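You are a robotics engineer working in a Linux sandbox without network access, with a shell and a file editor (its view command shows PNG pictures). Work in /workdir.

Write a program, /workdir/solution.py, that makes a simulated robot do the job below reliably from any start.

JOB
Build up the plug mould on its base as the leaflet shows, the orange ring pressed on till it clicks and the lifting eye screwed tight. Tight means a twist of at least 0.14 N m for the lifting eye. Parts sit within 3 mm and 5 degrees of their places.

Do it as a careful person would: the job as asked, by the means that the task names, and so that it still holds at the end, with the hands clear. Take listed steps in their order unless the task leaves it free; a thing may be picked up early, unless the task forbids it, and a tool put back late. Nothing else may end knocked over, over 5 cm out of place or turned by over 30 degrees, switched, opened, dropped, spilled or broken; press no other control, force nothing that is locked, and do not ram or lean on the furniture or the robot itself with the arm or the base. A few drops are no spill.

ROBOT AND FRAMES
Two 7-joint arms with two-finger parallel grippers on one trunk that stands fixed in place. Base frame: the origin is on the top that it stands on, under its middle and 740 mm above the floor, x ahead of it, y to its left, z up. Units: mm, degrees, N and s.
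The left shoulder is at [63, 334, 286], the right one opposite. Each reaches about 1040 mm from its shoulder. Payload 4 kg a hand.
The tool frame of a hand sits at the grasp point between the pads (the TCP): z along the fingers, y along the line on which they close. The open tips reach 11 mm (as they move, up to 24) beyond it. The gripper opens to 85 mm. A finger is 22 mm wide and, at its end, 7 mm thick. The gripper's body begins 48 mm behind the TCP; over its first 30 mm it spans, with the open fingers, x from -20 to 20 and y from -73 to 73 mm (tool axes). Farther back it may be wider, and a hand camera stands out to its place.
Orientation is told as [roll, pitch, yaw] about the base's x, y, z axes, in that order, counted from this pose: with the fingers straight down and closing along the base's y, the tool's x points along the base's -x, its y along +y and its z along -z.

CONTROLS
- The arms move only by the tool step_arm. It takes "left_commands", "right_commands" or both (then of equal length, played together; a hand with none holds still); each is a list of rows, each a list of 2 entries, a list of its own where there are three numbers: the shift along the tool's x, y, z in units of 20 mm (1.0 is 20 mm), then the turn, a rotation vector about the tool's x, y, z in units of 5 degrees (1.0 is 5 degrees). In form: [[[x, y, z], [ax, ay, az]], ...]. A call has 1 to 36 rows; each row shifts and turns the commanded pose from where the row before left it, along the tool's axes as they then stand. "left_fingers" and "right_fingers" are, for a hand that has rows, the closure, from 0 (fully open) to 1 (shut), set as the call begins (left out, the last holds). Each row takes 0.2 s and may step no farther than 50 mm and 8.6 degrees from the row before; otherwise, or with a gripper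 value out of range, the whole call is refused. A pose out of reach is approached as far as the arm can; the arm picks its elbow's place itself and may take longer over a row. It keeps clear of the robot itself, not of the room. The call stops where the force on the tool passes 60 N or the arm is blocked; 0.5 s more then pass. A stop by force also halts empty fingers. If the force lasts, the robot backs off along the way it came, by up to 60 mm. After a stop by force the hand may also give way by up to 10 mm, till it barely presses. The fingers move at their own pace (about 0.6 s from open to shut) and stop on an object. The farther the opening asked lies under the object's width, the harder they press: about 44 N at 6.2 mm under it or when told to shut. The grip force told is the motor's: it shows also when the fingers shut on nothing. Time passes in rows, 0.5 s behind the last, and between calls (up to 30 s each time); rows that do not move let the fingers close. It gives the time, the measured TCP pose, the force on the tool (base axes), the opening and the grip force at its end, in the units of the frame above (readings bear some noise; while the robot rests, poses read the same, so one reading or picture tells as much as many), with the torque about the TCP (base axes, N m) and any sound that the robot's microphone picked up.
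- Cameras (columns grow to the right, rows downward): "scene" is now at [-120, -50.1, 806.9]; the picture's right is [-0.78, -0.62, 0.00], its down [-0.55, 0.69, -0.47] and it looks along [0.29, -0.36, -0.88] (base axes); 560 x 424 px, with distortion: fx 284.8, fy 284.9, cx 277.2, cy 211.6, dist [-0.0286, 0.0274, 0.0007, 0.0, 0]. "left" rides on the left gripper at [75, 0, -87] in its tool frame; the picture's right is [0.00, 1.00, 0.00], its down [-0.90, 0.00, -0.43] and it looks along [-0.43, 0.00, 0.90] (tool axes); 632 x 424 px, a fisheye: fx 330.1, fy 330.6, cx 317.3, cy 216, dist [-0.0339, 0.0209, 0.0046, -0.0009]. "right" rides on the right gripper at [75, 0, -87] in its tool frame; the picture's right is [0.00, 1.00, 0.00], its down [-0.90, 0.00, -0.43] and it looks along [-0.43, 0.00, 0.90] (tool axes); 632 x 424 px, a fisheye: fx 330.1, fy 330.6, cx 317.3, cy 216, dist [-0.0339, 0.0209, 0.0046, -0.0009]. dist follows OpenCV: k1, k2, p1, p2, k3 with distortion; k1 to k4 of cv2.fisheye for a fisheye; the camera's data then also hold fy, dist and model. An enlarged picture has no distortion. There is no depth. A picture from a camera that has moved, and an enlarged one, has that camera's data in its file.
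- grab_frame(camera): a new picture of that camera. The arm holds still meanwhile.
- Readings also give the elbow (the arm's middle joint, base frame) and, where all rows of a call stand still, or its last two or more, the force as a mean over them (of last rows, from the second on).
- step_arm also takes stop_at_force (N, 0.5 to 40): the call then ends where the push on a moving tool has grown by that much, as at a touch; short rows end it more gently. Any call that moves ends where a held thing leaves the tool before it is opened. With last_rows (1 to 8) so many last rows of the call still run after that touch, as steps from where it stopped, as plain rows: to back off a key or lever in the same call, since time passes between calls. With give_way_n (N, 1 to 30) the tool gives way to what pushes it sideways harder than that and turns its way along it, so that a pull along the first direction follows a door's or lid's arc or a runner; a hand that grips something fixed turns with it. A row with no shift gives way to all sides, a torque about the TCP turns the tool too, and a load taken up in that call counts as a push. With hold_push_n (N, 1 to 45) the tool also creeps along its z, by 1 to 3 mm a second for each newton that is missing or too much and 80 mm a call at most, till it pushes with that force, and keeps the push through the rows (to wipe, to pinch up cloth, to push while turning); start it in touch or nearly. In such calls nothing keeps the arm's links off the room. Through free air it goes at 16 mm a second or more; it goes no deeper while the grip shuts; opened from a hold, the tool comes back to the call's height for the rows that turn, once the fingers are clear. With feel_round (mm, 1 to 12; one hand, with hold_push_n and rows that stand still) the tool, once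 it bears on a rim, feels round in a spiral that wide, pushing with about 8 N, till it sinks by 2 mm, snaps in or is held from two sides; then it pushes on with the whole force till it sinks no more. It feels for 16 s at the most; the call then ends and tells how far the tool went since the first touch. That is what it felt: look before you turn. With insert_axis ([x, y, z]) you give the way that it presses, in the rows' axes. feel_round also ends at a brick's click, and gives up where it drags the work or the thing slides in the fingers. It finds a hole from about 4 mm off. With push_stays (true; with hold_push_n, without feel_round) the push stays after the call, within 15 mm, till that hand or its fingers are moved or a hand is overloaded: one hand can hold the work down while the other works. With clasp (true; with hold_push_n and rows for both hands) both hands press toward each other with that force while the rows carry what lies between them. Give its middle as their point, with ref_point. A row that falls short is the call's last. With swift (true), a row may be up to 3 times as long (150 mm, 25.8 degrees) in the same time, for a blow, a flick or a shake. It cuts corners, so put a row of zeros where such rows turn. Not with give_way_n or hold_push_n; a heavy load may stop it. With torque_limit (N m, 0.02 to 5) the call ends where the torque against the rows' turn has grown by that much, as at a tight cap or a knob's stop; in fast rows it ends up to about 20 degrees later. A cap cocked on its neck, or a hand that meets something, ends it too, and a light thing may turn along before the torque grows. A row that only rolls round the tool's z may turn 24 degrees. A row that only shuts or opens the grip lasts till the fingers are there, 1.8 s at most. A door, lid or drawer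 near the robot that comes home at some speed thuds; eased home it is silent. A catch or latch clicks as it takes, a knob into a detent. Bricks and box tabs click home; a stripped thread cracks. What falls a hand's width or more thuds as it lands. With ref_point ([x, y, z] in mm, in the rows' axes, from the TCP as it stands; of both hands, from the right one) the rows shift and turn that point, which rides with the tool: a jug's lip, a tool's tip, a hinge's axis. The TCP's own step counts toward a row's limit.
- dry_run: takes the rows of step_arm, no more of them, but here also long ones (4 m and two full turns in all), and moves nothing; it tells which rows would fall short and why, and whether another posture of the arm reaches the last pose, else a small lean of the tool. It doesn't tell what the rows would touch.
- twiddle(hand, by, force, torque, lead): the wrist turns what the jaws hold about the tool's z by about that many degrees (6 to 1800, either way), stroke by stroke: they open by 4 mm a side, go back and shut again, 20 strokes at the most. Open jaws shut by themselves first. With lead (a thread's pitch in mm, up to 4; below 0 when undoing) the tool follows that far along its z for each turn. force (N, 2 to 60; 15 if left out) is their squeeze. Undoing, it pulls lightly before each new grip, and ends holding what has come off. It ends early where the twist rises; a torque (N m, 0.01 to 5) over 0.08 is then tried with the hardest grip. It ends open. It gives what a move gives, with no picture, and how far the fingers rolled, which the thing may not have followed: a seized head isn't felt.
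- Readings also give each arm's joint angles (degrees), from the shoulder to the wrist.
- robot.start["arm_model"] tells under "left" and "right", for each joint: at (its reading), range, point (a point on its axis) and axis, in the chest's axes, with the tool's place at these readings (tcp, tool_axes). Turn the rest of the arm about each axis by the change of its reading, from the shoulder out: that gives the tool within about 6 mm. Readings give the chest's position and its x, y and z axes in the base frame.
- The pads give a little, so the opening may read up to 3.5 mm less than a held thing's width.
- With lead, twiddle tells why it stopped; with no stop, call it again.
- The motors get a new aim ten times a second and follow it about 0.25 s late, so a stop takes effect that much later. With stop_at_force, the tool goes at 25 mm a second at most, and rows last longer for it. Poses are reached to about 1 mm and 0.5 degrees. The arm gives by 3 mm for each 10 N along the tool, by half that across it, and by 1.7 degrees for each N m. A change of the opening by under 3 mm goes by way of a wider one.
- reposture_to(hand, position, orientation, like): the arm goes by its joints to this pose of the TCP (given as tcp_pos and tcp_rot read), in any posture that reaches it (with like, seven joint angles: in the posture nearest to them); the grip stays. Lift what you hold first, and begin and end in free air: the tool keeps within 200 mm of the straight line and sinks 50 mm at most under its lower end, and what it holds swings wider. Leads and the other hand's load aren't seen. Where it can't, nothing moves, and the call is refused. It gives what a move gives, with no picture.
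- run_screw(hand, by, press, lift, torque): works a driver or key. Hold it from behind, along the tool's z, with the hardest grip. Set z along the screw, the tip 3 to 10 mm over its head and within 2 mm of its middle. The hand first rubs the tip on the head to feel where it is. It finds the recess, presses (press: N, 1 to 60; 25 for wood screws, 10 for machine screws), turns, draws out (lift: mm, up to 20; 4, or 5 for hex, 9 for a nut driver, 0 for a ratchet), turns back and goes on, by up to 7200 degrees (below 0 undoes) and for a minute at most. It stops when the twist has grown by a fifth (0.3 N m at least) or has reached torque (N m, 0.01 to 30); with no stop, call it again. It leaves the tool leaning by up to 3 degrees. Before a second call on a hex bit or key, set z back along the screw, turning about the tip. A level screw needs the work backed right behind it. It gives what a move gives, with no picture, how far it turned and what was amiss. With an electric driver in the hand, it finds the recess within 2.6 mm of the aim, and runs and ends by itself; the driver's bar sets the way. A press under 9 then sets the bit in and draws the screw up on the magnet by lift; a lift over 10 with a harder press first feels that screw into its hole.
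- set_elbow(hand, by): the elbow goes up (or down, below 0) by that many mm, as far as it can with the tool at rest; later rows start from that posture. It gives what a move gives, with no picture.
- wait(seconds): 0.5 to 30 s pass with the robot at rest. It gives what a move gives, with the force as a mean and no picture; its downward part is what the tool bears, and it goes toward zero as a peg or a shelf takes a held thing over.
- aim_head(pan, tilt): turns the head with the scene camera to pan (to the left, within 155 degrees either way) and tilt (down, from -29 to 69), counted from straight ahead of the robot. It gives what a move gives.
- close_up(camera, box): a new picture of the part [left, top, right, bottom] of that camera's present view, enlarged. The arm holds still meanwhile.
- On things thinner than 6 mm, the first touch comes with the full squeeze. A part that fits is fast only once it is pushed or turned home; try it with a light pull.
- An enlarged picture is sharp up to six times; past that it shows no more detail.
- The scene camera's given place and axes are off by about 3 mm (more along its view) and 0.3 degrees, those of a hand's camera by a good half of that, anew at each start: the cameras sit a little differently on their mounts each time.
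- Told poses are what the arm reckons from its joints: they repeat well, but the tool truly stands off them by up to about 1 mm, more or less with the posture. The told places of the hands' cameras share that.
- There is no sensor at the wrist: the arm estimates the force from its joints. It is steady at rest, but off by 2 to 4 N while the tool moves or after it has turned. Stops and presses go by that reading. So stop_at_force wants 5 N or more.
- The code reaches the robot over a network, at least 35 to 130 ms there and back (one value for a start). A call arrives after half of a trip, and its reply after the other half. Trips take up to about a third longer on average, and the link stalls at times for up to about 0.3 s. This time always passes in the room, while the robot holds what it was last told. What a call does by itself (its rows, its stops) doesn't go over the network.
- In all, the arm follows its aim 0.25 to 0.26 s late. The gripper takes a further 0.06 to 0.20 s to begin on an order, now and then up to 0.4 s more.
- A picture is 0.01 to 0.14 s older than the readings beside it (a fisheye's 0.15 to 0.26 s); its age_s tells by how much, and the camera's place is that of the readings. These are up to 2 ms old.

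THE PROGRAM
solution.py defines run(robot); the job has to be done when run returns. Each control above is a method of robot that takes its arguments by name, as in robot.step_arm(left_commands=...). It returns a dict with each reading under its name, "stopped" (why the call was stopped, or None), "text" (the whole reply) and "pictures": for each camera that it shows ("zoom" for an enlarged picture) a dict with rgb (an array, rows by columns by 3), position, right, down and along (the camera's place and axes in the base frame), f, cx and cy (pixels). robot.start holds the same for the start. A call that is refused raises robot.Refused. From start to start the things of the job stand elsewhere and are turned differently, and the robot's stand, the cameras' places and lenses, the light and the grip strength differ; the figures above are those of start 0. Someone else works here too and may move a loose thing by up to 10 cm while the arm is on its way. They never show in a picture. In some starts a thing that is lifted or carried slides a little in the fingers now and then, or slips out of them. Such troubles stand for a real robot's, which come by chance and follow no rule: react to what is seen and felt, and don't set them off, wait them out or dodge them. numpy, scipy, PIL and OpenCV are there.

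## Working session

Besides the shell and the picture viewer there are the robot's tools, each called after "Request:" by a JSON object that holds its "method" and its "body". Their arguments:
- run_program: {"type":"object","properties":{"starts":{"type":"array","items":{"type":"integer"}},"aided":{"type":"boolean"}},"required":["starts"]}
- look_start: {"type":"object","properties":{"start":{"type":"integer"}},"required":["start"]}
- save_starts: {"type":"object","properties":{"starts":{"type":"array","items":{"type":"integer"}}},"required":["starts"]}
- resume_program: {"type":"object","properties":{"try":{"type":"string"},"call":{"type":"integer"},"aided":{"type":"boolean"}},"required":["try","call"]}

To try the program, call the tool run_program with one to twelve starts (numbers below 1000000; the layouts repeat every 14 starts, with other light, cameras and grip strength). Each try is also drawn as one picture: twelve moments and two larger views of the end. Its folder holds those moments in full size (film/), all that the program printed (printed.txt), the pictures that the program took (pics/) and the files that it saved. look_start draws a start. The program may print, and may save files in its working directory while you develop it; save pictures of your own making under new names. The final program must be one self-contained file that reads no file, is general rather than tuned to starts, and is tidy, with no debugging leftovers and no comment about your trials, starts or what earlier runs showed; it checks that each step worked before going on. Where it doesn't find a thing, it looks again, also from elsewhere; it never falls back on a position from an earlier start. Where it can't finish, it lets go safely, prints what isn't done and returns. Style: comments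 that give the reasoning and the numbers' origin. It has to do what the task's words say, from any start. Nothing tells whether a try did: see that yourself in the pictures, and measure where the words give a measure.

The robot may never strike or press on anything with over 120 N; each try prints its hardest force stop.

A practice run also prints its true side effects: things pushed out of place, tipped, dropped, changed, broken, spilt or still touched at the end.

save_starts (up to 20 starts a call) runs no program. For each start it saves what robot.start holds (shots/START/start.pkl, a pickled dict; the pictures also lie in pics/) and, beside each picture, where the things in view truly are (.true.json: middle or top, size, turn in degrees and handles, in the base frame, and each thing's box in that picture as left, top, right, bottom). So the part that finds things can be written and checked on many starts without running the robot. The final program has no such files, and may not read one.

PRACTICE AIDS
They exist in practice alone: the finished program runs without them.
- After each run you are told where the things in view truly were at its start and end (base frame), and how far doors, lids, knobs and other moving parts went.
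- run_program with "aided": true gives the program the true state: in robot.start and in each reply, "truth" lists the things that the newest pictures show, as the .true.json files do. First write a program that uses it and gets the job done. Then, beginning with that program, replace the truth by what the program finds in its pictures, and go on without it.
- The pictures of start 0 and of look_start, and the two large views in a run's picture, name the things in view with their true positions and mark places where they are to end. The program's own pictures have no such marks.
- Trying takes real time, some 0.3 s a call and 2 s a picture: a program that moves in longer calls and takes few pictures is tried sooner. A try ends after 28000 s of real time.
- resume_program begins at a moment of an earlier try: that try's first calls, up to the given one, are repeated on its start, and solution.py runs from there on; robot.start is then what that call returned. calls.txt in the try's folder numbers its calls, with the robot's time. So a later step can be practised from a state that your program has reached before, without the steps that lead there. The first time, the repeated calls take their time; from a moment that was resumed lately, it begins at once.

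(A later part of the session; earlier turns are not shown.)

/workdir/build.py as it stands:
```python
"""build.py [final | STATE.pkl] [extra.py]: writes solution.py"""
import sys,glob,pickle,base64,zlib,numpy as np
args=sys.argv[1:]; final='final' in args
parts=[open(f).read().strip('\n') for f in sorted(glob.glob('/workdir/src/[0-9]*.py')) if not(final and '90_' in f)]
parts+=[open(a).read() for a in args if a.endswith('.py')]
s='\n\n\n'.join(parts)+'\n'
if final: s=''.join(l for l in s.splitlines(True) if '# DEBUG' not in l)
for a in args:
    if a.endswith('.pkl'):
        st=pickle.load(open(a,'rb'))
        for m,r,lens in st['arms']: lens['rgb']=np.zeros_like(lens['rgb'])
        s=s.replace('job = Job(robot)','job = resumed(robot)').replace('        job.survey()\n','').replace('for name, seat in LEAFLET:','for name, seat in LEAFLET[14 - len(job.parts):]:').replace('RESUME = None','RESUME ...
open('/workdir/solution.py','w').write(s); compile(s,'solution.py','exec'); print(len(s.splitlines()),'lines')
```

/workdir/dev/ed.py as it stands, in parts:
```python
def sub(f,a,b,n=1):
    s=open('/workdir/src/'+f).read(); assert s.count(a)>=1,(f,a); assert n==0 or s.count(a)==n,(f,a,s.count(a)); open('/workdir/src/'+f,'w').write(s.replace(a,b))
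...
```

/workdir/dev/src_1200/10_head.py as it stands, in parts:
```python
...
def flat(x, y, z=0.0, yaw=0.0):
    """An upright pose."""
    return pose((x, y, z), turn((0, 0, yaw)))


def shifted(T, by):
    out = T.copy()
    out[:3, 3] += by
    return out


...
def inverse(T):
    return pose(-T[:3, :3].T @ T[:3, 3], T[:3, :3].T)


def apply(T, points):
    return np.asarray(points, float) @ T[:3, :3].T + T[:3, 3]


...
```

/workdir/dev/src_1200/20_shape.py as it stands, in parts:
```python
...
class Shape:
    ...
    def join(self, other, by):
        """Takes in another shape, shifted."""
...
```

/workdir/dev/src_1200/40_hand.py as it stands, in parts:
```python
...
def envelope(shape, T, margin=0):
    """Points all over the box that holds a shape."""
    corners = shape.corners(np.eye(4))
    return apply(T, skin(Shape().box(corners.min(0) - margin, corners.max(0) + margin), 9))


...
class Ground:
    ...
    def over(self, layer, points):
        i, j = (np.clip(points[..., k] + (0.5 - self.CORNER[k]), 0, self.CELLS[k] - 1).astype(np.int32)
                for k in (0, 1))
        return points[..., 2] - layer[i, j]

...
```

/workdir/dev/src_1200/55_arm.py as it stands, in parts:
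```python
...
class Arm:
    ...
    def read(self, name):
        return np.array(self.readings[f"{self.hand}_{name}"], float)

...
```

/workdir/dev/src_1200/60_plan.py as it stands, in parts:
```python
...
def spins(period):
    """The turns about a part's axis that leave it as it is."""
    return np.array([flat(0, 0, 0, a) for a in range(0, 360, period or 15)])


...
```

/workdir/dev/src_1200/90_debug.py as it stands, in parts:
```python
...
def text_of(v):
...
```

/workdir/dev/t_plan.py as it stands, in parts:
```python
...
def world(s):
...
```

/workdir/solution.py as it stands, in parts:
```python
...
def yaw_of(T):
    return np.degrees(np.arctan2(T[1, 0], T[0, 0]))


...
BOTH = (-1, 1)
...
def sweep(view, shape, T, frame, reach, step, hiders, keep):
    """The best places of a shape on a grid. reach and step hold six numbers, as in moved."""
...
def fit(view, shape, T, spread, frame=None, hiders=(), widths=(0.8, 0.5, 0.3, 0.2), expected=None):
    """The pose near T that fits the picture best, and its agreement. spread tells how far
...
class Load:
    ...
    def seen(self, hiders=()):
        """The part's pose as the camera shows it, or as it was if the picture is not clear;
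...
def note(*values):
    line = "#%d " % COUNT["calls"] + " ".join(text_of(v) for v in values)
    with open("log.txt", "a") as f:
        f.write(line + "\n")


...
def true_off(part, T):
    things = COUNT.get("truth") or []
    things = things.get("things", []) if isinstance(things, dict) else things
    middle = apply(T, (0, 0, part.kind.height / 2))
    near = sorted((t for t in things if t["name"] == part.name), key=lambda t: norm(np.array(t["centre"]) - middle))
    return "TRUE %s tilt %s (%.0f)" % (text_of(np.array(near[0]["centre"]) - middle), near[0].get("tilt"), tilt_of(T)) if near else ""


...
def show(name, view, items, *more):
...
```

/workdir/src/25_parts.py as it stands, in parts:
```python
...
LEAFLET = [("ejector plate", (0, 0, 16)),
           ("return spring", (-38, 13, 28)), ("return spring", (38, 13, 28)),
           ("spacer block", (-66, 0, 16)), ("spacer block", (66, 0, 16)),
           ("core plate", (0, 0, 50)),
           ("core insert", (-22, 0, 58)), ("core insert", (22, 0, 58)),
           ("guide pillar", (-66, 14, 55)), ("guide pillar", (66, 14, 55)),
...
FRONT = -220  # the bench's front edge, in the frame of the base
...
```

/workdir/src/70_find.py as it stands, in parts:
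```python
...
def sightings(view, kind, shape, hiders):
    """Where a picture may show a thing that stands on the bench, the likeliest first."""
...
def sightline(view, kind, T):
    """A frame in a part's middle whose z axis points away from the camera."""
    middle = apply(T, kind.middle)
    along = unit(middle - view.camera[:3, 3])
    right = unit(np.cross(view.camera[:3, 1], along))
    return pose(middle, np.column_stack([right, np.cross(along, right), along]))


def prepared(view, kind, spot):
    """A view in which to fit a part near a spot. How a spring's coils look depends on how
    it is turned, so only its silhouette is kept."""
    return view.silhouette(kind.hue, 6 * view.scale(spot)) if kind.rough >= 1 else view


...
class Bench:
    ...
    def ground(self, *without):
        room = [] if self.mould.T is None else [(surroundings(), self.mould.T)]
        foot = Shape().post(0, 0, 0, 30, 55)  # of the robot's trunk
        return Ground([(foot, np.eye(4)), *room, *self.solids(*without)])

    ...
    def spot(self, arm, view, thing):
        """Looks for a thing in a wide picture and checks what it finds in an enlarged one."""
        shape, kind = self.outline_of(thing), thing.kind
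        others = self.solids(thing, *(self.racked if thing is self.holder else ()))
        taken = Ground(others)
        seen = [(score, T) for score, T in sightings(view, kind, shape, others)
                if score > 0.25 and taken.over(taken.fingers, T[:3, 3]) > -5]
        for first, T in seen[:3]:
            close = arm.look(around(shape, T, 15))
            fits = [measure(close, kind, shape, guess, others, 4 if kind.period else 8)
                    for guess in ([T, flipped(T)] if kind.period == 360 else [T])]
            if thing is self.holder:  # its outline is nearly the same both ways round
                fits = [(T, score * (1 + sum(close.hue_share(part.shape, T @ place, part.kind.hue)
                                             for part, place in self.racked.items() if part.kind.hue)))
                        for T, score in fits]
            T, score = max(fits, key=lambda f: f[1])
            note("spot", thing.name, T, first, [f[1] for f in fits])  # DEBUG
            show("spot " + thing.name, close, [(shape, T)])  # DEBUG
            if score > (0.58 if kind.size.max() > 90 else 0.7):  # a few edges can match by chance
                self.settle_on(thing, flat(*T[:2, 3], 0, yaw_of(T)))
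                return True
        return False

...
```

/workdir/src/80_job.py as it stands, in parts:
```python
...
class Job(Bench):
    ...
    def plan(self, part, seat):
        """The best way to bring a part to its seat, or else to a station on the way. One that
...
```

```bash
cd /workdir && cat > dev/t_moved.py <<'EOF'
"""offline: is there still a plan after a part has been pushed up to 100 mm to a free place?"""
import sys
src=open('/workdir/dev/t_plan.py').read().split("if __name__")[0]; exec(src)
cv2.setNumThreads(1)
seed,secs=int(sys.argv[1]),float(sys.argv[2]); rng=np.random.default_rng(seed); t00=time.time()
while time.time()-t00<secs:
    s=int(rng.integers(14)); job=world(s)
    step=int(rng.choice([0,3,4,5,6,7,10,12]))
    if any(p.T is None for p in job.parts): 
        for p in job.parts:
            if p.T is None: p.T=flat(-300,900)
    for name,seat in LEAFLET[:step]:
        part=next(p for p in job.parts if p.name==name); job.parts.remove(part); job.racked.pop(part,None); job.mould.shape.join(part.shape,np.array(seat,float))
    name,seat=LEAFLET[step]; part=next(p for p in job.parts if p.name==name); g=job.ground(part); T0=part.T
    if T0[1,3]>800: continue
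    for _ in range(200):
        a=rng.uniform(0,2*np.pi); T=shifted(T0,rng.uniform(60,100)*np.array([np.cos(a),np.sin(a),0]))@flat(0,0,0,rng.uniform(-10,10))
        pts=envelope(part.shape,T,6)*(1,1,0)
        if g.over(g.fingers,pts).min()==0 and apply(inverse(job.mould.T),pts)[:,1].min()>FRONT: break
    else: continue
    gap=next((m for m in range(6,60,3) if g.over(g.fingers,envelope(part.shape,T,m)*(1,1,0)).min()<0),60)
    part.T=T; t=time.time(); p=job.plan(part,np.array(seat,float))
    print(s,name,text_of(inverse(job.mould.T)@T),'gap',gap,'cost %.1f'%p.cost,p.arm.hand,p.host.name if p.host else 'bench','%.0fs'%(time.time()-t),flush=True)
EOF
for k in 1 2; do (ulimit -v 1800000; OMP_NUM_THREADS=1 OPENBLAS_NUM_THREADS=1 timeout 500 python3 dev/t_moved.py $k 360 > /tmp/moved$k.txt 2>&1 &) ; done; sleep 420; cat /tmp/moved?.txt | wc -l; cat /tmp/moved?.txt | grep -E "inf|Error|cost [5-9]\.|cost [1-9][0-9]" | cut -c1-130
```

```text
1072
12 cavity plate <-137.4 216.1 0.0 yaw 6.8 tilt 0.0> gap 18 cost inf left base 4s
10 cavity plate <-65.9 158.4 0.0 yaw 10.1 tilt 0.0> gap 57 cost inf left base 4s
9 core plate <-269.3 66.5 0.0 yaw -15.6 tilt 0.0> gap 15 cost inf left base 4s
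2 cavity plate <-6.4 187.3 0.0 yaw -29.0 tilt 0.0> gap 18 cost 7.5 right bench 2s
7 core insert <74.8 104.2 0.0 yaw -22.7 tilt 0.0> gap 30 cost inf left base 6s
10 cavity plate <-59.9 109.2 0.0 yaw 9.6 tilt 0.0> gap 33 cost 7.2 right bench 5s
4 cavity plate <-121.8 218.0 0.0 yaw -10.6 tilt 0.0> gap 12 cost inf left base 2s
8 cavity plate <-87.8 123.3 0.0 yaw -11.6 tilt 0.0> gap 33 cost 5.4 right base 1s
10 cavity plate <-51.1 156.5 0.0 yaw 5.4 tilt 0.0> gap 45 cost inf left base 3s
7 cavity plate <-258.0 217.8 0.0 yaw -6.7 tilt 0.0> gap 15 cost inf left base 3s
10 cavity plate <-118.7 152.3 0.0 yaw -0.8 tilt 0.0> gap 60 cost 5.6 right base 1s
0 core plate <-166.3 75.3 0.0 yaw 15.0 tilt 0.0> gap 12 cost inf left base 3s
1 ejector plate <-117.3 -73.6 0.0 yaw -26.2 tilt 0.0> gap 15 cost 5.2 right bench 1s
7 cavity plate <-184.4 219.5 0.0 yaw -10.5 tilt 0.0> gap 9 cost inf left base 4s
```

```bash
cd /workdir && python3 build.py final && (python3 -m pyflakes solution.py 2>&1 | head -20); grep -n -i "debug\|note(\|show(\|pickle\|open(\|truth\|start [0-9]\|layout\|trial\|run [0-9]" solution.py | head; python3 - <<'EOF'
import ast,re
s=open('/workdir/solution.py').read(); t=ast.parse(s)
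# names that are stored but never loaded, and functions never used
for f in ast.walk(t):
    if isinstance(f,ast.FunctionDef):
        st={n.id for n in ast.walk(f) if isinstance(n,ast.Name) and isinstance(n.ctx,ast.Store)}|{a.arg for a in f.args.args}
        ld={n.id for n in ast.walk(f) if isinstance(n,ast.Name) and isinstance(n.ctx,ast.Load)}
        u=[x for x in st-ld if x not in('_','self')]
        if u: print('unused in',f.name,u)
        if len(re.findall(r'\b'+f.name+r'\b',s))<2 and not f.name.startswith('__'): print('never used',f.name)
for n in t.body:
    if isinstance(n,ast.Assign):
        for x in ast.walk(n.targets[0]):
            if isinstance(x,ast.Name) and len(re.findall(r'\b'+x.id+r'\b',s))<2: print('const',x.id)
print(max(map(len,s.splitlines())), sum(len(l)>115 for l in s.splitlines()))
EOF
```

```text
2291 lines
python3.13: No module named pyflakes
unused in spot ['first']
unused in check ['T']
121 3
```

```bash
cd /workdir && python3 - <<'EOF'
exec(open('/workdir/dev/ed.py').read())
sub('70_find.py','''        seen = [(score, T) for score, T in sightings(view, kind, shape, others)
                if score > 0.25 and taken.over(taken.fingers, T[:3, 3]) > -5]
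        for first, T in seen[:3]:''','''        seen = [T for score, T in sightings(view, kind, shape, others)
                if score > 0.25 and taken.over(taken.fingers, T[:3, 3]) > -5]
        for T in seen[:3]:''')
sub('70_find.py','note("spot", thing.name, T, first, [f[1] for f in fits])','note("spot", thing.name, T, 0, [f[1] for f in fits])')
EOF
grep -n "def check" -A16 src/80_job.py; awk 'length>115 {print FILENAME": "FNR": "$0}' solution.py
```

```text
208:    def check(self, arm, part, place):
209-        """Looks whether a part is on its place; if that is not clear, again from another side."""
210-        goal = self.mould.T @ place
211-        for again in (True, False):
212-            mould, view = self.sight(arm, self.mould, place, part, goal)
213-            T, score = fit(prepared(view, part.kind, goal[:3, 3]), part.shape, mould @ place,
214-                           (0.5, 0.5, 1, 0.5, 0.5, 0.5), hiders=[(self.mould.shape, mould)])
215-            note("placed", part.name, T[:3, 3] - (mould @ place)[:3, 3], score, true_off(part, goal))  # DEBUG
216-            show("placed " + part.name, view, [(part.shape, T)])  # DEBUG
217-            if score > 0.45:
218-                return True
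219-            if again:
220-                arm = self.visit(goal[:3, 3], 200, unlike=[view.camera]) or arm
221-        return False
222-
223-    # ---- the ring and the eye
224-
solution.py: 1216:     inside = ((0, 4), *((s * across, depth) for s in BOTH for across, depth in ((3, 9), (5.5, 5), (7.5, 3), (9, 4))))
solution.py: 1496:         for seed in [T, *sweep(second, shape, T, sightline(first, kind, T), (1.5, 1.5, 24, 0, 0, 0), (1.5,) * 6, (), 2)]:
solution.py: 2171:             plan = plan._replace(spin=min(spins(180), key=lambda s: (8 - yaw_of(inverse(goal) @ part.T @ s)) % 360))
```

```bash
cd /workdir && python3 - <<'EOF'
exec(open('/workdir/dev/ed.py').read())
sub('80_job.py','''            T, score = fit(prepared(view, part.kind, goal[:3, 3]), part.shape, mould @ place,
                           (0.5, 0.5, 1, 0.5, 0.5, 0.5), hiders=[(self.mould.shape, mould)])
            note("placed", part.name, T[:3, 3] - (mould @ place)[:3, 3], score, true_off(part, goal))  # DEBUG
            show("placed " + part.name, view, [(part.shape, T)])  # DEBUG
''','''            _, score = fit(prepared(view, part.kind, goal[:3, 3]), part.shape, mould @ place,
                           (0.5, 0.5, 1, 0.5, 0.5, 0.5), hiders=[(self.mould.shape, mould)])
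            note("placed", part.name, _[:3, 3] - (mould @ place)[:3, 3], score, true_off(part, goal))  # DEBUG
            show("placed " + part.name, view, [(part.shape, _)])  # DEBUG
''')
sub('60_plan.py','''    inside = ((0, 4), *((s * across, depth) for s in BOTH for across, depth in ((3, 9), (5.5, 5), (7.5, 3), (9, 4))))
''','''    inside = [(0, 4)] + [(s * across, depth) for s in BOTH for across, depth in ((3, 9), (5.5, 5), (7.5, 3), (9, 4))]
''')
sub('60_plan.py','''    inside = [(0, 4)] + [(s * across, depth) for s in BOTH for across, depth in ((3, 9), (5.5, 5), (7.5, 3), (9, 4))]
''','''    inside = [(0, 4)] + [(s * across, depth) for s in BOTH
                         for across, depth in ((3, 9), (5.5, 5), (7.5, 3), (9, 4))]
''')
sub('70_find.py','''        for seed in [T, *sweep(second, shape, T, sightline(first, kind, T), (1.5, 1.5, 24, 0, 0, 0), (1.5,) * 6, (), 2)]:
''','''        along = sweep(second, shape, T, sightline(first, kind, T), (1.5, 1.5, 24, 0, 0, 0), (1.5,) * 6, (), 2)
        for seed in [T, *along]:
''')
sub('80_job.py','''            plan = plan._replace(spin=min(spins(180), key=lambda s: (8 - yaw_of(inverse(goal) @ part.T @ s)) % 360))
''','''            spin = min(spins(180), key=lambda spin: (8 - yaw_of(inverse(goal) @ part.T @ spin)) % 360)
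            plan = plan._replace(spin=spin)
''')
EOF
python3 build.py final; cp solution.py dev/final_1210.py
```

```text
2294 lines
```

Request:
{"method": "run_program", "body": {"starts": [52,43,40,41,42,44,45,46,48,49,50,51]}}

```text
start 52: the program ran to its end; ended at 945 s after 435 calls; force stops 0; side effects: none; picture: runs/030_start52/film.png
truly, at the start (base frame, mm): ejector plate middle [418.0, -489.0, 32.0], turned 90.0 degrees; core plate middle [332.0, -485.0, 9.0], turned 91.0 degrees; cavity plate middle [182.0, -373.0, 11.0], turned 95.0 degrees; return spring middle [142.0, -143.0, 29.0], turned 114.0 degrees; spacer block middle [371.0, -176.0, 17.0], turned 117.0 degrees; core insert middle [419.0, -120.0, 11.0], turned 74.0 degrees; guide pillar middle [197.0, -119.0, 21.0], turned 114.0 degrees; return spring middle [118.0, -88.0, 29.0], turned 114.0 degrees; spacer block middle [406.0, -9.0, 17.0], turned 60.0 degrees; core insert middle [299.0, -71.0, 11.0], turned 80.0 degrees; guide pillar middle [173.0, -64.0, 21.0], turned 114.0 degrees; sprue bush middle [149.0, -9.0, 21.0], turned 114.0 degrees; locating ring middle [391.0, 75.0, 6.0], turned -88.0 degrees; lifting eye middle [94.0, -33.0, 33.0], turned 114.0 degrees; filter bowl middle [252.0, -690.0, 88.0], turned 90.0 degrees; baffle nut middle [252.0, -690.0, 87.0], turned 90.0 degrees
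truly, at the end (base frame, mm): ejector plate middle [272.0, -252.0, 48.0], turned 90.0 degrees; core plate middle [272.0, -252.0, 59.0], turned 90.0 degrees; cavity plate middle [272.0, -252.0, 79.0], turned 89.0 degrees; return spring middle [259.0, -290.0, 39.0], turned 111.0 degrees; spacer block middle [272.0, -318.0, 33.0], turned -90.0 degrees; core insert middle [272.0, -274.0, 69.0], turned 157.0 degrees; guide pillar middle [257.0, -318.0, 72.0], turned 100.0 degrees; return spring middle [259.0, -215.0, 39.0], turned -111.0 degrees; spacer block middle [272.0, -186.0, 33.0], turned 90.0 degrees; core insert middle [272.0, -230.0, 69.0], turned 169.0 degrees; guide pillar middle [259.0, -186.0, 72.0], turned -12.0 degrees; sprue bush middle [272.0, -252.0, 85.0], turned -24.0 degrees; locating ring middle [272.0, -252.0, 96.0], turned -105.0 degrees; lifting eye middle [273.0, -206.0, 105.0], turned 164.0 degrees; filter bowl middle [252.0, -690.0, 88.0], turned 90.0 degrees; baffle nut middle [252.0, -690.0, 87.0], turned 90.0 degrees
truly, parts that move: brown kit box inner wall turns from 90 (shut) to 0 (open) degrees: 0 at the start, 0 to 0 on the way, 0 at the end; brown kit box left front ear turns from 90 (shut) to 0 (open) degrees: -0 at the start, -0 to -0 on the way, -0 at the end
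Trying again: the part has slipped out of the fingers
The mould is built up, the ring has clicked and the eye is tight.

start 43: the program ran to its end; ended at 1290 s after 531 calls; force stops 0; side effects: none; picture: runs/030_start43/film.png
truly, at the start (base frame, mm): ejector plate middle [365.0, -508.0, 32.0], turned 55.0 degrees; core plate middle [259.0, -673.0, 9.0], turned 75.0 degrees; cavity plate middle [95.0, -598.0, 11.0], turned 63.0 degrees; return spring middle [111.0, -237.0, 29.0], turned 86.0 degrees; spacer block middle [391.0, -213.0, 17.0], turned 110.0 degrees; core insert middle [397.0, -350.0, 11.0], turned 81.0 degrees; guide pillar middle [171.0, -241.0, 21.0], turned 86.0 degrees; return spring middle [115.0, -177.0, 29.0], turned 86.0 degrees; spacer block middle [342.0, -97.0, 17.0], turned 106.0 degrees; core insert middle [310.0, -157.0, 11.0], turned 56.0 degrees; guide pillar middle [175.0, -181.0, 21.0], turned 86.0 degrees; sprue bush middle [180.0, -121.0, 21.0], turned 86.0 degrees; locating ring middle [249.0, -109.0, 6.0], turned -95.0 degrees; lifting eye middle [120.0, -117.0, 33.0], turned 86.0 degrees; spare coil middle [297.0, 49.0, 14.0], turned 98.0 degrees
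truly, at the end (base frame, mm): ejector plate middle [222.0, -402.0, 48.0], turned 90.0 degrees; core plate middle [222.0, -402.0, 59.0], turned 90.0 degrees; cavity plate middle [222.0, -402.0, 79.0], turned 89.0 degrees; return spring middle [208.0, -364.0, 39.0], turned -22.0 degrees; spacer block middle [222.0, -336.0, 33.0], turned 90.0 degrees; core insert middle [222.0, -424.0, 69.0], turned 150.0 degrees; guide pillar middle [209.0, -336.0, 72.0], turned 78.0 degrees; return spring middle [209.0, -440.0, 39.0], turned 112.0 degrees; spacer block middle [222.0, -468.0, 33.0], turned -90.0 degrees; core insert middle [222.0, -380.0, 69.0], turned -95.0 degrees; guide pillar middle [207.0, -468.0, 72.0], turned 145.0 degrees; sprue bush middle [222.0, -401.0, 85.0], turned -46.0 degrees; locating ring middle [222.0, -402.0, 96.0], turned 129.0 degrees; lifting eye middle [223.0, -356.0, 105.0], turned -121.0 degrees; pin holder middle [146.0, -179.0, 14.0], turned 86.0 degrees; filter bowl middle [202.0, -840.0, 88.0], turned 90.0 degrees
truly, parts that move: brown kit box inner wall turns from 90 (shut) to 0 (open) degrees: 0 at the start, 0 to 0 on the way, 0 at the end; brown kit box wall top turns from 90 (shut) to 0 (open) degrees: -0 at the start, -0 to -0 on the way, -0 at the end
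Trying again: the part has slipped out of the fingers
Trying again: the part has slipped out of the fingers
The mould is built up, the ring has clicked and the eye is tight.

start 40: the program ran to its end; ended at 834 s after 406 calls; force stops 0; side effects: none; picture: runs/030_start40/film.png
truly, at the start (base frame, mm): ejector plate middle [368.0, -673.0, 32.0], turned 108.0 degrees; core plate middle [244.0, -630.0, 9.0], turned 84.0 degrees; cavity plate middle [77.0, -521.0, 11.0], turned 91.0 degrees; return spring middle [131.0, -193.0, 29.0], turned 89.0 degrees; spacer block middle [386.0, -324.0, 17.0], turned 65.0 degrees; core insert middle [293.0, -232.0, 11.0], turned 95.0 degrees; guide pillar middle [191.0, -194.0, 21.0], turned 89.0 degrees; return spring middle [132.0, -133.0, 29.0], turned 89.0 degrees; spacer block middle [359.0, -177.0, 17.0], turned 59.0 degrees; core insert middle [260.0, -168.0, 11.0], turned 95.0 degrees; guide pillar middle [192.0, -134.0, 21.0], turned 89.0 degrees; sprue bush middle [193.0, -74.0, 21.0], turned 89.0 degrees; locating ring middle [348.0, -89.0, 6.0], turned -116.0 degrees; lifting eye middle [133.0, -73.0, 33.0], turned 89.0 degrees; spare coil middle [297.0, 49.0, 14.0], turned 98.0 degrees; pin holder middle [162.0, -134.0, 14.0], turned 89.0 degrees
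truly, at the end (base frame, mm): ejector plate middle [222.0, -402.0, 48.0], turned 90.0 degrees; core plate middle [222.0, -402.0, 59.0], turned 90.0 degrees; cavity plate middle [222.0, -402.0, 79.0], turned 89.0 degrees; return spring middle [209.0, -440.0, 39.0], turned 135.0 degrees; spacer block middle [222.0, -336.0, 33.0], turned 90.0 degrees; core insert middle [222.0, -424.0, 69.0], turned -26.0 degrees; guide pillar middle [209.0, -336.0, 72.0], turned 100.0 degrees; return spring middle [209.0, -363.0, 39.0], turned 134.0 degrees; spacer block middle [222.0, -468.0, 33.0], turned -90.0 degrees; core insert middle [222.0, -380.0, 69.0], turned -56.0 degrees; guide pillar middle [207.0, -468.0, 72.0], turned -12.0 degrees; sprue bush middle [222.0, -402.0, 85.0], turned -46.0 degrees; locating ring middle [222.0, -402.0, 96.0], turned 106.0 degrees; lifting eye middle [223.0, -356.0, 105.0], turned -121.0 degrees; filter bowl middle [202.0, -840.0, 88.0], turned 90.0 degrees; pin holder middle [162.0, -134.0, 14.0], turned 89.0 degrees
truly, parts that move: brown kit box inner wall turns from 90 (shut) to 0 (open) degrees: 0 at the start, 0 to 0 on the way, 0 at the end; brown kit box wall top turns from 90 (shut) to 0 (open) degrees: -0 at the start, -0 to -0 on the way, -0 at the end
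Trying again: the part has slipped out of the fingers
The mould is built up, the ring has clicked and the eye is tight.

start 41: the program ran to its end; ended at 897 s after 457 calls; force stops 0; side effects: none; picture: runs/030_start41/film.png
truly, at the start (base frame, mm): ejector plate middle [319.0, -566.0, 32.0], turned 91.0 degrees; core plate middle [191.0, -547.0, 9.0], turned 78.0 degrees; cavity plate middle [51.0, -530.0, 11.0], turned 54.0 degrees; return spring middle [69.0, -206.0, 29.0], turned 83.0 degrees; spacer block middle [330.0, -150.0, 17.0], turned 66.0 degrees; core insert middle [225.0, -122.0, 11.0], turned 70.0 degrees; guide pillar middle [129.0, -213.0, 21.0], turned 83.0 degrees; return spring middle [76.0, -146.0, 29.0], turned 83.0 degrees; spacer block middle [350.0, -8.0, 17.0], turned 75.0 degrees; core insert middle [212.0, -48.0, 11.0], turned 100.0 degrees; guide pillar middle [136.0, -153.0, 21.0], turned 83.0 degrees; sprue bush middle [143.0, -94.0, 21.0], turned 83.0 degrees; locating ring middle [129.0, 22.0, 6.0], turned -109.0 degrees; lifting eye middle [83.0, -87.0, 33.0], turned 83.0 degrees; filter bowl middle [202.0, -740.0, 88.0], turned 90.0 degrees; baffle nut middle [202.0, -740.0, 87.0], turned 90.0 degrees
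truly, at the end (base frame, mm): ejector plate middle [222.0, -302.0, 48.0], turned 90.0 degrees; core plate middle [222.0, -302.0, 59.0], turned 90.0 degrees; cavity plate middle [222.0, -303.0, 79.0], turned 89.0 degrees; return spring middle [209.0, -264.0, 39.0], turned 159.0 degrees; spacer block middle [222.0, -368.0, 33.0], turned 90.0 degrees; core insert middle [222.0, -324.0, 69.0], turned -142.0 degrees; guide pillar middle [209.0, -236.0, 72.0], turned 10.0 degrees; return spring middle [209.0, -341.0, 39.0], turned 70.0 degrees; spacer block middle [222.0, -236.0, 33.0], turned 90.0 degrees; core insert middle [222.0, -280.0, 69.0], turned 159.0 degrees; guide pillar middle [207.0, -368.0, 72.0], turned 124.0 degrees; sprue bush middle [222.0, -303.0, 85.0], turned 120.0 degrees; locating ring middle [222.0, -303.0, 96.0], turned -111.0 degrees; lifting eye middle [223.0, -257.0, 105.0], turned -106.0 degrees; filter bowl middle [202.0, -740.0, 88.0], turned 90.0 degrees; baffle nut middle [202.0, -740.0, 87.0], turned 90.0 degrees
truly, parts that move: brown kit box inner wall turns from 90 (shut) to 0 (open) degrees: 0 at the start, 0 to 0 on the way, 0 at the end; brown kit box wall top turns from 90 (shut) to 0 (open) degrees: -0 at the start, -0 to -0 on the way, -0 at the end
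Trying again: the left arm did not get there: out of reach
The mould is built up, the ring has clicked and the eye is tight.

start 42: the program ran to its end; ended at 900 s after 410 calls; force stops 0; side effects: none; picture: runs/030_start42/film.png
truly, at the start (base frame, mm): ejector plate middle [338.0, -542.0, 32.0], turned 55.0 degrees; core plate middle [211.0, -620.0, 9.0], turned 102.0 degrees; cavity plate middle [67.0, -572.0, 11.0], turned 111.0 degrees; return spring middle [100.0, -242.0, 29.0], turned 99.0 degrees; spacer block middle [371.0, -227.0, 17.0], turned 97.0 degrees; core insert middle [224.0, -222.0, 11.0], turned 118.0 degrees; guide pillar middle [159.0, -233.0, 21.0], turned 99.0 degrees; return spring middle [91.0, -183.0, 29.0], turned 99.0 degrees; spacer block middle [334.0, -173.0, 17.0], turned 113.0 degrees; core insert middle [371.0, -280.0, 11.0], turned 109.0 degrees; guide pillar middle [150.0, -174.0, 21.0], turned 99.0 degrees; sprue bush middle [141.0, -114.0, 21.0], turned 99.0 degrees; locating ring middle [260.0, -115.0, 6.0], turned -97.0 degrees; lifting eye middle [81.0, -124.0, 33.0], turned 99.0 degrees; spare coil middle [297.0, 49.0, 14.0], turned 98.0 degrees
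truly, at the end (base frame, mm): ejector plate middle [222.0, -402.0, 48.0], turned 90.0 degrees; core plate middle [222.0, -402.0, 59.0], turned 90.0 degrees; cavity plate middle [222.0, -402.0, 79.0], turned 89.0 degrees; return spring middle [209.0, -364.0, 39.0], turned -22.0 degrees; spacer block middle [222.0, -468.0, 33.0], turned -90.0 degrees; core insert middle [222.0, -380.0, 69.0], turned 158.0 degrees; guide pillar middle [209.0, -336.0, 72.0], turned 78.0 degrees; return spring middle [209.0, -440.0, 39.0], turned -83.0 degrees; spacer block middle [222.0, -336.0, 33.0], turned 90.0 degrees; core insert middle [222.0, -424.0, 69.0], turned 78.0 degrees; guide pillar middle [207.0, -468.0, 72.0], turned -176.0 degrees; sprue bush middle [222.0, -402.0, 85.0], turned 164.0 degrees; locating ring middle [222.0, -402.0, 96.0], turned 132.0 degrees; lifting eye middle [223.0, -356.0, 105.0], turned -121.0 degrees; pin holder middle [120.0, -178.0, 14.0], turned 99.0 degrees; filter bowl middle [202.0, -840.0, 88.0], turned 90.0 degrees
truly, parts that move: brown kit box inner wall turns from 90 (shut) to 0 (open) degrees: 0 at the start, 0 to 0 on the way, 0 at the end; brown kit box wall top turns from 90 (shut) to 0 (open) degrees: -0 at the start, -0 to -0 on the way, -0 at the end
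The mould is built up, the ring has clicked and the eye is tight.

start 44: the program ran to its end; ended at 856 s after 408 calls; force stops 0; side effects: none; picture: runs/030_start44/film.png
truly, at the start (base frame, mm): ejector plate middle [370.0, -539.0, 32.0], turned 83.0 degrees; core plate middle [184.0, -656.0, 9.0], turned 108.0 degrees; cavity plate middle [41.0, -503.0, 11.0], turned 69.0 degrees; return spring middle [71.0, -196.0, 29.0], turned 63.0 degrees; spacer block middle [319.0, -333.0, 17.0], turned 75.0 degrees; core insert middle [302.0, -268.0, 11.0], turned 80.0 degrees; guide pillar middle [125.0, -223.0, 21.0], turned 63.0 degrees; return spring middle [98.0, -142.0, 29.0], turned 63.0 degrees; spacer block middle [361.0, -157.0, 17.0], turned 79.0 degrees; core insert middle [373.0, -244.0, 11.0], turned 107.0 degrees; guide pillar middle [152.0, -169.0, 21.0], turned 63.0 degrees; sprue bush middle [179.0, -116.0, 21.0], turned 63.0 degrees; locating ring middle [320.0, -68.0, 6.0], turned -112.0 degrees; lifting eye middle [125.0, -89.0, 33.0], turned 63.0 degrees; spare coil middle [297.0, 49.0, 14.0], turned 98.0 degrees; brown kit box left front ear middle [329.0, 167.0, 2.0], turned to -0.0 degrees (shut 90.0, open 0.0)
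truly, at the end (base frame, mm): ejector plate middle [222.0, -402.0, 48.0], turned 90.0 degrees; core plate middle [222.0, -402.0, 59.0], turned 90.0 degrees; cavity plate middle [222.0, -403.0, 79.0], turned 89.0 degrees; return spring middle [209.0, -441.0, 39.0], turned 68.0 degrees; spacer block middle [222.0, -336.0, 33.0], turned 90.0 degrees; core insert middle [222.0, -380.0, 69.0], turned -69.0 degrees; guide pillar middle [209.0, -336.0, 72.0], turned 10.0 degrees; return spring middle [208.0, -364.0, 39.0], turned 0.0 degrees; spacer block middle [222.0, -468.0, 33.0], turned -90.0 degrees; core insert middle [222.0, -424.0, 69.0], turned 77.0 degrees; guide pillar middle [207.0, -468.0, 72.0], turned 145.0 degrees; sprue bush middle [221.0, -403.0, 85.0], turned -61.0 degrees; locating ring middle [222.0, -403.0, 96.0], turned 111.0 degrees; lifting eye middle [223.0, -357.0, 105.0], turned -122.0 degrees; filter bowl middle [202.0, -840.0, 88.0], turned 90.0 degrees; pin holder middle [125.0, -156.0, 14.0], turned 63.0 degrees
truly, parts that move: brown kit box left front ear turns from 90 (shut) to 0 (open) degrees: -0 at the start, -0 to -0 on the way, -0 at the end; brown kit box inner wall turns from 90 (shut) to 0 (open) degrees: 0 at the start, 0 to 0 on the way, 0 at the end; brown kit box wall top turns from 90 (shut) to 0 (open) degrees: -0 at the start, -0 to -0 on the way, -0 at the end
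The mould is built up, the ring has clicked and the eye is tight.

start 45: the program ran to its end; ended at 724 s after 295 calls; force stops 0; side effects: none; picture: runs/030_start45/film.png
truly, at the start (base frame, mm): ejector plate middle [421.0, -574.0, 32.0], turned 101.0 degrees; core plate middle [320.0, -594.0, 9.0], turned 97.0 degrees; cavity plate middle [136.0, -568.0, 11.0], turned 124.0 degrees; return spring middle [179.0, -219.0, 29.0], turned 115.0 degrees; spacer block middle [369.0, -255.0, 17.0], turned 100.0 degrees; core insert middle [300.0, -172.0, 11.0], turned 90.0 degrees; guide pillar middle [233.0, -194.0, 21.0], turned 115.0 degrees; return spring middle [154.0, -165.0, 29.0], turned 115.0 degrees; spacer block middle [373.0, -196.0, 17.0], turned 76.0 degrees; core insert middle [323.0, -105.0, 11.0], turned 86.0 degrees; guide pillar middle [208.0, -139.0, 21.0], turned 115.0 degrees; sprue bush middle [183.0, -85.0, 21.0], turned 115.0 degrees; locating ring middle [429.0, -115.0, 6.0], turned -66.0 degrees; lifting eye middle [129.0, -110.0, 33.0], turned 115.0 degrees; spare coil middle [347.0, 99.0, 14.0], turned 98.0 degrees; filter bowl middle [252.0, -790.0, 88.0], turned 90.0 degrees
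truly, at the end (base frame, mm): ejector plate middle [272.0, -352.0, 48.0], turned 90.0 degrees; core plate middle [272.0, -352.0, 59.0], turned 90.0 degrees; cavity plate middle [136.0, -568.0, 11.0], turned 124.0 degrees; return spring middle [259.0, -390.0, 39.0], turned 159.0 degrees; spacer block middle [272.0, -418.0, 33.0], turned 90.0 degrees; core insert middle [272.0, -374.0, 69.0], turned 82.0 degrees; guide pillar middle [230.0, -238.0, 6.0], turned 151.0 degrees; return spring middle [259.0, -314.0, 39.0], turned 114.0 degrees; spacer block middle [272.0, -286.0, 33.0], turned 90.0 degrees; core insert middle [272.0, -330.0, 69.0], turned -21.0 degrees; guide pillar middle [258.0, -418.0, 72.0], turned -1.0 degrees; sprue bush middle [183.0, -85.0, 21.0], turned 115.0 degrees; locating ring middle [429.0, -115.0, 6.0], turned -66.0 degrees; lifting eye middle [129.0, -110.0, 33.0], turned 115.0 degrees; pin holder middle [181.0, -152.0, 14.0], turned 115.0 degrees; filter bowl middle [252.0, -790.0, 88.0], turned 90.0 degrees
truly, parts that move: brown kit box inner wall turns from 90 (shut) to 0 (open) degrees: 0 at the start, 0 to 0 on the way, 0 at the end; brown kit box wall top turns from 90 (shut) to 0 (open) degrees: -0 at the start, -0 to -0 on the way, -0 at the end
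Trying again: the part has slipped out of the fingers
Trying again: the fingers did not close on the guide pillar
Trying again: no way was found to fetch the guide pillar
Trying again: no way was found to fetch the guide pillar
Trying again: no way was found to fetch the guide pillar
Trying again: no way was found to fetch the guide pillar
Trying again: no way was found to fetch the guide pillar
Trying again: no way was found to fetch the guide pillar
Trying again: no way was found to fetch the guide pillar
Trying again: no way was found to fetch the guide pillar
Trying again: no way was found to fetch the guide pillar
Stopped, as the guide pillar could not be put on. Not put on: guide pillar, cavity plate, sprue bush, locating ring, lifting eye.

start 46: the program ran to its end; ended at 844 s after 417 calls; force stops 0; side effects: none; picture: runs/030_start46/film.png
truly, at the start (base frame, mm): ejector plate middle [345.0, -599.0, 32.0], turned 95.0 degrees; core plate middle [235.0, -644.0, 9.0], turned 92.0 degrees; cavity plate middle [51.0, -572.0, 11.0], turned 79.0 degrees; return spring middle [117.0, -233.0, 29.0], turned 97.0 degrees; spacer block middle [390.0, -293.0, 17.0], turned 61.0 degrees; core insert middle [323.0, -305.0, 11.0], turned 79.0 degrees; guide pillar middle [177.0, -226.0, 21.0], turned 97.0 degrees; return spring middle [110.0, -173.0, 29.0], turned 97.0 degrees; spacer block middle [324.0, -183.0, 17.0], turned 90.0 degrees; core insert middle [239.0, -195.0, 11.0], turned 81.0 degrees; guide pillar middle [170.0, -166.0, 21.0], turned 97.0 degrees; sprue bush middle [163.0, -107.0, 21.0], turned 97.0 degrees; locating ring middle [328.0, -119.0, 6.0], turned -69.0 degrees; lifting eye middle [104.0, -114.0, 33.0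], turned 97.0 degrees; spare coil middle [297.0, 49.0, 14.0], turned 98.0 degrees; brown kit box left front ear middle [329.0, 167.0, 2.0], turned to -0.0 degrees (shut 90.0, open 0.0)
truly, at the end (base frame, mm): ejector plate middle [222.0, -402.0, 48.0], turned 90.0 degrees; core plate middle [222.0, -402.0, 59.0], turned 90.0 degrees; cavity plate middle [222.0, -402.0, 79.0], turned 89.0 degrees; return spring middle [209.0, -363.0, 39.0], turned 0.0 degrees; spacer block middle [222.0, -336.0, 33.0], turned 90.0 degrees; core insert middle [221.0, -424.0, 69.0], turned 50.0 degrees; guide pillar middle [209.0, -336.0, 72.0], turned 101.0 degrees; return spring middle [209.0, -439.0, 39.0], turned -81.0 degrees; spacer block middle [222.0, -468.0, 33.0], turned -90.0 degrees; core insert middle [222.0, -380.0, 69.0], turned 126.0 degrees; guide pillar middle [207.0, -468.0, 72.0], turned -35.0 degrees; sprue bush middle [222.0, -402.0, 85.0], turned -47.0 degrees; locating ring middle [222.0, -402.0, 96.0], turned 155.0 degrees; lifting eye middle [223.0, -356.0, 105.0], turned -121.0 degrees; pin holder middle [140.0, -170.0, 14.0], turned 97.0 degrees; filter bowl middle [202.0, -840.0, 88.0], turned 90.0 degrees
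truly, parts that move: brown kit box left front ear turns from 90 (shut) to 0 (open) degrees: -0 at the start, -0 to -0 on the way, -0 at the end; brown kit box inner wall turns from 90 (shut) to 0 (open) degrees: 0 at the start, 0 to 0 on the way, 0 at the end; brown kit box wall top turns from 90 (shut) to 0 (open) degrees: -0 at the start, -0 to -0 on the way, -0 at the end
The mould is built up, the ring has clicked and the eye is tight.

start 48: the program ran to its end; ended at 832 s after 407 calls; force stops 0; side effects: none; picture: runs/030_start48/film.png
truly, at the start (base frame, mm): ejector plate middle [742.0, -332.0, 32.0], turned 132.0 degrees; core plate middle [695.0, -543.0, 9.0], turned 108.0 degrees; cavity plate middle [570.0, -631.0, 11.0], turned 153.0 degrees; return spring middle [316.0, -439.0, 29.0], turned 124.0 degrees; spacer block middle [489.0, -213.0, 17.0], turned 111.0 degrees; core insert middle [356.0, -260.0, 11.0], turned 131.0 degrees; guide pillar middle [365.0, -405.0, 21.0], turned 124.0 degrees; return spring middle [282.0, -389.0, 29.0], turned 124.0 degrees; spacer block middle [439.0, -104.0, 17.0], turned 134.0 degrees; core insert middle [354.0, -184.0, 11.0], turned 144.0 degrees; guide pillar middle [331.0, -355.0, 21.0], turned 124.0 degrees; sprue bush middle [298.0, -306.0, 21.0], turned 124.0 degrees; locating ring middle [287.0, -69.0, 6.0], turned -31.0 degrees; lifting eye middle [248.0, -340.0, 33.0], turned 124.0 degrees; leaflet middle [225.0, -590.0, 133.0], turned 137.0 degrees; spare coil middle [246.0, 33.0, 14.0], turned 143.0 degrees
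truly, at the end (base frame, mm): ejector plate middle [512.0, -339.0, 48.0], turned 135.0 degrees; core plate middle [512.0, -339.0, 59.0], turned 135.0 degrees; cavity plate middle [512.0, -339.0, 79.0], turned 134.0 degrees; return spring middle [530.0, -376.0, 39.0], turned -117.0 degrees; spacer block middle [466.0, -292.0, 33.0], turned 135.0 degrees; core insert middle [497.0, -323.0, 69.0], turned 67.0 degrees; guide pillar middle [548.0, -396.0, 72.0], turned -34.0 degrees; return spring middle [476.0, -322.0, 39.0], turned -176.0 degrees; spacer block middle [559.0, -386.0, 33.0], turned 135.0 degrees; core insert middle [528.0, -355.0, 69.0], turned -53.0 degrees; guide pillar middle [456.0, -302.0, 72.0], turned 100.0 degrees; sprue bush middle [512.0, -339.0, 85.0], turned 75.0 degrees; locating ring middle [512.0, -339.0, 96.0], turned -2.0 degrees; lifting eye middle [480.0, -306.0, 105.0], turned -121.0 degrees; pin holder middle [307.0, -372.0, 14.0], turned 124.0 degrees; leaflet middle [225.0, -590.0, 133.0], turned 137.0 degrees
The mould is built up, the ring has clicked and the eye is tight.

start 49: the program ran to its end; ended at 866 s after 429 calls; force stops 0; side effects: none; picture: runs/030_start49/film.png
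truly, at the start (base frame, mm): ejector plate middle [384.0, -618.0, 32.0], turned 104.0 degrees; core plate middle [242.0, -641.0, 9.0], turned 122.0 degrees; cavity plate middle [70.0, -586.0, 11.0], turned 77.0 degrees; return spring middle [24.0, -245.0, 29.0], turned 89.0 degrees; spacer block middle [386.0, -342.0, 17.0], turned 111.0 degrees; core insert middle [183.0, -260.0, 11.0], turned 69.0 degrees; guide pillar middle [84.0, -246.0, 21.0], turned 89.0 degrees; return spring middle [25.0, -185.0, 29.0], turned 89.0 degrees; spacer block middle [365.0, -199.0, 17.0], turned 55.0 degrees; core insert middle [171.0, -211.0, 11.0], turned 112.0 degrees; guide pillar middle [85.0, -186.0, 21.0], turned 89.0 degrees; sprue bush middle [86.0, -126.0, 21.0], turned 89.0 degrees; locating ring middle [297.0, -109.0, 6.0], turned -80.0 degrees; lifting eye middle [26.0, -125.0, 33.0], turned 89.0 degrees; spare coil middle [297.0, 49.0, 14.0], turned 98.0 degrees; brown kit box left front ear middle [329.0, 167.0, 2.0], turned to -0.0 degrees (shut 90.0, open 0.0)
truly, at the end (base frame, mm): ejector plate middle [222.0, -402.0, 48.0], turned 90.0 degrees; core plate middle [222.0, -402.0, 59.0], turned 90.0 degrees; cavity plate middle [222.0, -402.0, 79.0], turned 89.0 degrees; return spring middle [209.0, -364.0, 39.0], turned -67.0 degrees; spacer block middle [222.0, -336.0, 33.0], turned 90.0 degrees; core insert middle [222.0, -380.0, 69.0], turned 97.0 degrees; guide pillar middle [209.0, -336.0, 72.0], turned 56.0 degrees; return spring middle [209.0, -440.0, 39.0], turned -81.0 degrees; spacer block middle [222.0, -468.0, 33.0], turned -90.0 degrees; core insert middle [222.0, -424.0, 69.0], turned -173.0 degrees; guide pillar middle [207.0, -468.0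, 72.0], turned 122.0 degrees; sprue bush middle [221.0, -402.0, 85.0], turned 164.0 degrees; locating ring middle [222.0, -402.0, 96.0], turned 144.0 degrees; lifting eye middle [223.0, -356.0, 105.0], turned -121.0 degrees; filter bowl middle [202.0, -840.0, 88.0], turned 90.0 degrees; baffle nut middle [202.0, -840.0, 87.0], turned 90.0 degrees
truly, parts that move: brown kit box left front ear turns from 90 (shut) to 0 (open) degrees: -0 at the start, -0 to -0 on the way, -0 at the end; brown kit box inner wall turns from 90 (shut) to 0 (open) degrees: 0 at the start, 0 to 0 on the way, 0 at the end; brown kit box wall top turns from 90 (shut) to 0 (open) degrees: -0 at the start, -0 to -0 on the way, -0 at the end
Trying again: reposture_to was refused: it found no way there; nothing moved
Trying again: the part has slipped out of the fingers
The mould is built up, the ring has clicked and the eye is tight.

start 50: the program ran to its end; ended at 843 s after 413 calls; force stops 0; side effects: none; picture: runs/030_start50/film.png
truly, at the start (base frame, mm): ejector plate middle [357.0, -478.0, 32.0], turned 95.0 degrees; core plate middle [249.0, -573.0, 9.0], turned 110.0 degrees; cavity plate middle [117.0, -478.0, 11.0], turned 75.0 degrees; return spring middle [77.0, -223.0, 29.0], turned 80.0 degrees; spacer block middle [355.0, -235.0, 17.0], turned 107.0 degrees; core insert middle [285.0, -132.0, 11.0], turned 88.0 degrees; guide pillar middle [136.0, -233.0, 21.0], turned 80.0 degrees; return spring middle [87.0, -164.0, 29.0], turned 80.0 degrees; spacer block middle [353.0, -33.0, 17.0], turned 109.0 degrees; core insert middle [289.0, -80.0, 11.0], turned 54.0 degrees; guide pillar middle [146.0, -174.0, 21.0], turned 80.0 degrees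; sprue bush middle [157.0, -115.0, 21.0], turned 80.0 degrees; locating ring middle [162.0, -24.0, 6.0], turned -86.0 degrees; lifting eye middle [98.0, -105.0, 33.0], turned 80.0 degrees; spare coil middle [297.0, 149.0, 14.0], turned 98.0 degrees; filter bowl middle [202.0, -740.0, 88.0], turned 90.0 degrees
truly, at the end (base frame, mm): ejector plate middle [222.0, -302.0, 48.0], turned 90.0 degrees; core plate middle [222.0, -302.0, 59.0], turned 90.0 degrees; cavity plate middle [222.0, -302.0, 79.0], turned 89.0 degrees; return spring middle [209.0, -265.0, 39.0], turned 158.0 degrees; spacer block middle [222.0, -368.0, 33.0], turned 90.0 degrees; core insert middle [222.0, -324.0, 69.0], turned -122.0 degrees; guide pillar middle [209.0, -236.0, 72.0], turned 52.0 degrees; return spring middle [209.0, -340.0, 39.0], turned 65.0 degrees; spacer block middle [222.0, -236.0, 33.0], turned 90.0 degrees; core insert middle [222.0, -280.0, 69.0], turned -140.0 degrees; guide pillar middle [207.0, -368.0, 72.0], turned 124.0 degrees; sprue bush middle [222.0, -302.0, 85.0], turned 121.0 degrees; locating ring middle [222.0, -302.0, 96.0], turned -12.0 degrees; lifting eye middle [223.0, -256.0, 105.0], turned -107.0 degrees; pin holder middle [117.0, -169.0, 14.0], turned 80.0 degrees; filter bowl middle [202.0, -740.0, 88.0], turned 90.0 degrees
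truly, parts that move: brown kit box inner wall turns from 90 (shut) to 0 (open) degrees: 0 at the start, 0 to 0 on the way, 0 at the end; brown kit box wall top turns from 90 (shut) to 0 (open) degrees: -0 at the start, -0 to -0 on the way, -0 at the end
The mould is built up, the ring has clicked and the eye is tight.

start 51: the program ran to its end; ended at 838 s after 403 calls; force stops 0; side effects: none; picture: runs/030_start51/film.png
truly, at the start (base frame, mm): ejector plate middle [726.0, -422.0, 32.0], turned 143.0 degrees; core plate middle [657.0, -506.0, 9.0], turned 128.0 degrees; cavity plate middle [563.0, -575.0, 11.0], turned 128.0 degrees; return spring middle [368.0, -412.0, 29.0], turned 149.0 degrees; spacer block middle [475.0, -119.0, 17.0], turned 140.0 degrees; core insert middle [422.0, -178.0, 11.0], turned 126.0 degrees; guide pillar middle [399.0, -360.0, 21.0], turned 149.0 degrees; return spring middle [317.0, -381.0, 29.0], turned 149.0 degrees; spacer block middle [547.0, -136.0, 17.0], turned 173.0 degrees; core insert middle [349.0, -168.0, 11.0], turned 100.0 degrees; guide pillar middle [347.0, -330.0, 21.0], turned 149.0 degrees; sprue bush middle [296.0, -299.0, 21.0], turned 149.0 degrees; locating ring middle [397.0, -20.0, 6.0], turned -27.0 degrees; lifting eye middle [265.0, -351.0, 33.0], turned 149.0 degrees; leaflet middle [254.0, -609.0, 133.0], turned 137.0 degrees; pin holder middle [332.0, -356.0, 14.0], turned 149.0 degrees
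truly, at the end (base frame, mm): ejector plate middle [512.0, -339.0, 48.0], turned 135.0 degrees; core plate middle [512.0, -339.0, 59.0], turned 135.0 degrees; cavity plate middle [512.0, -339.0, 79.0], turned 134.0 degrees; return spring middle [530.0, -376.0, 39.0], turned 19.0 degrees; spacer block middle [466.0, -292.0, 33.0], turned -45.0 degrees; core insert middle [528.0, -355.0, 69.0], turned -84.0 degrees; guide pillar middle [548.0, -396.0, 72.0], turned -35.0 degrees; return spring middle [476.0, -322.0, 39.0], turned -177.0 degrees; spacer block middle [559.0, -386.0, 33.0], turned 135.0 degrees; core insert middle [497.0, -324.0, 69.0], turned -96.0 degrees; guide pillar middle [456.0, -301.0, 72.0], turned -146.0 degrees; sprue bush middle [512.0, -339.0, 85.0], turned -168.0 degrees; locating ring middle [512.0, -339.0, 96.0], turned 107.0 degrees; lifting eye middle [480.0, -306.0, 105.0], turned -121.0 degrees; pin holder middle [332.0, -356.0, 14.0], turned 149.0 degrees; leaflet middle [254.0, -609.0, 133.0], turned 137.0 degrees
The mould is built up, the ring has clicked and the eye is tight.
```

```bash
cd /workdir; cp -r src dev/src_1300; ls runs/030_start45 runs/030_start45/pics | head -20; ls runs/030_start45/pics/*.png | wc -l; tail -75 runs/030_start45/calls.txt | cut -c1-170 | head -50
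```

```text
runs/030_start45:
calls.txt
film
film.png
pics
printed.txt
solution.py

runs/030_start45/pics:
000_left.json
000_left.png
000_right.json
000_right.png
000_scene.json
000_scene.png
004_zoom.json
004_zoom.png
005_right.json
005_right.png
006_zoom.json
101
221 407.6 s step_arm
222 409.6 s step_arm
223 410.9 s step_arm
224 413.3 s step_arm
225 413.6 s dry_run
226 416.2 s step_arm
227 417.7 s step_arm
228 419.2 s step_arm
229 421.7 s reposture_to
230 421.8 s close_up
231 428.5 s reposture_to
232 428.6 s dry_run
233 430.3 s step_arm
234 430.4 s close_up
235 432.1 s step_arm
236 434.1 s step_arm
237 435.4 s step_arm
238 436.6 s step_arm
239 438.5 s step_arm
240 441.8 s reposture_to
241 443.3 s step_arm
242 443.3 s dry_run
243 445.1 s step_arm
244 445.1 s close_up
245 447.6 s step_arm
246 450.1 s reposture_to
247 450.2 s close_up
248 458.9 s close_up
249 469.4 s reposture_to
250 469.4 s close_up
251 478.2 s reposture_to
252 478.2 s close_up
253 488.2 s close_up
254 495.4 s reposture_to
255 495.5 s close_up
256 505.5 s reposture_to
257 505.6 s close_up
258 516.6 s close_up
259 525.2 s reposture_to
260 525.2 s close_up
261 535.8 s reposture_to
262 535.9 s close_up
263 546.2 s close_up
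264 555.1 s reposture_to
265 555.2 s close_up
266 565.6 s reposture_to
267 565.6 s close_up
268 576.3 s close_up
269 585.0 s reposture_to
270 585.0 s close_up
```

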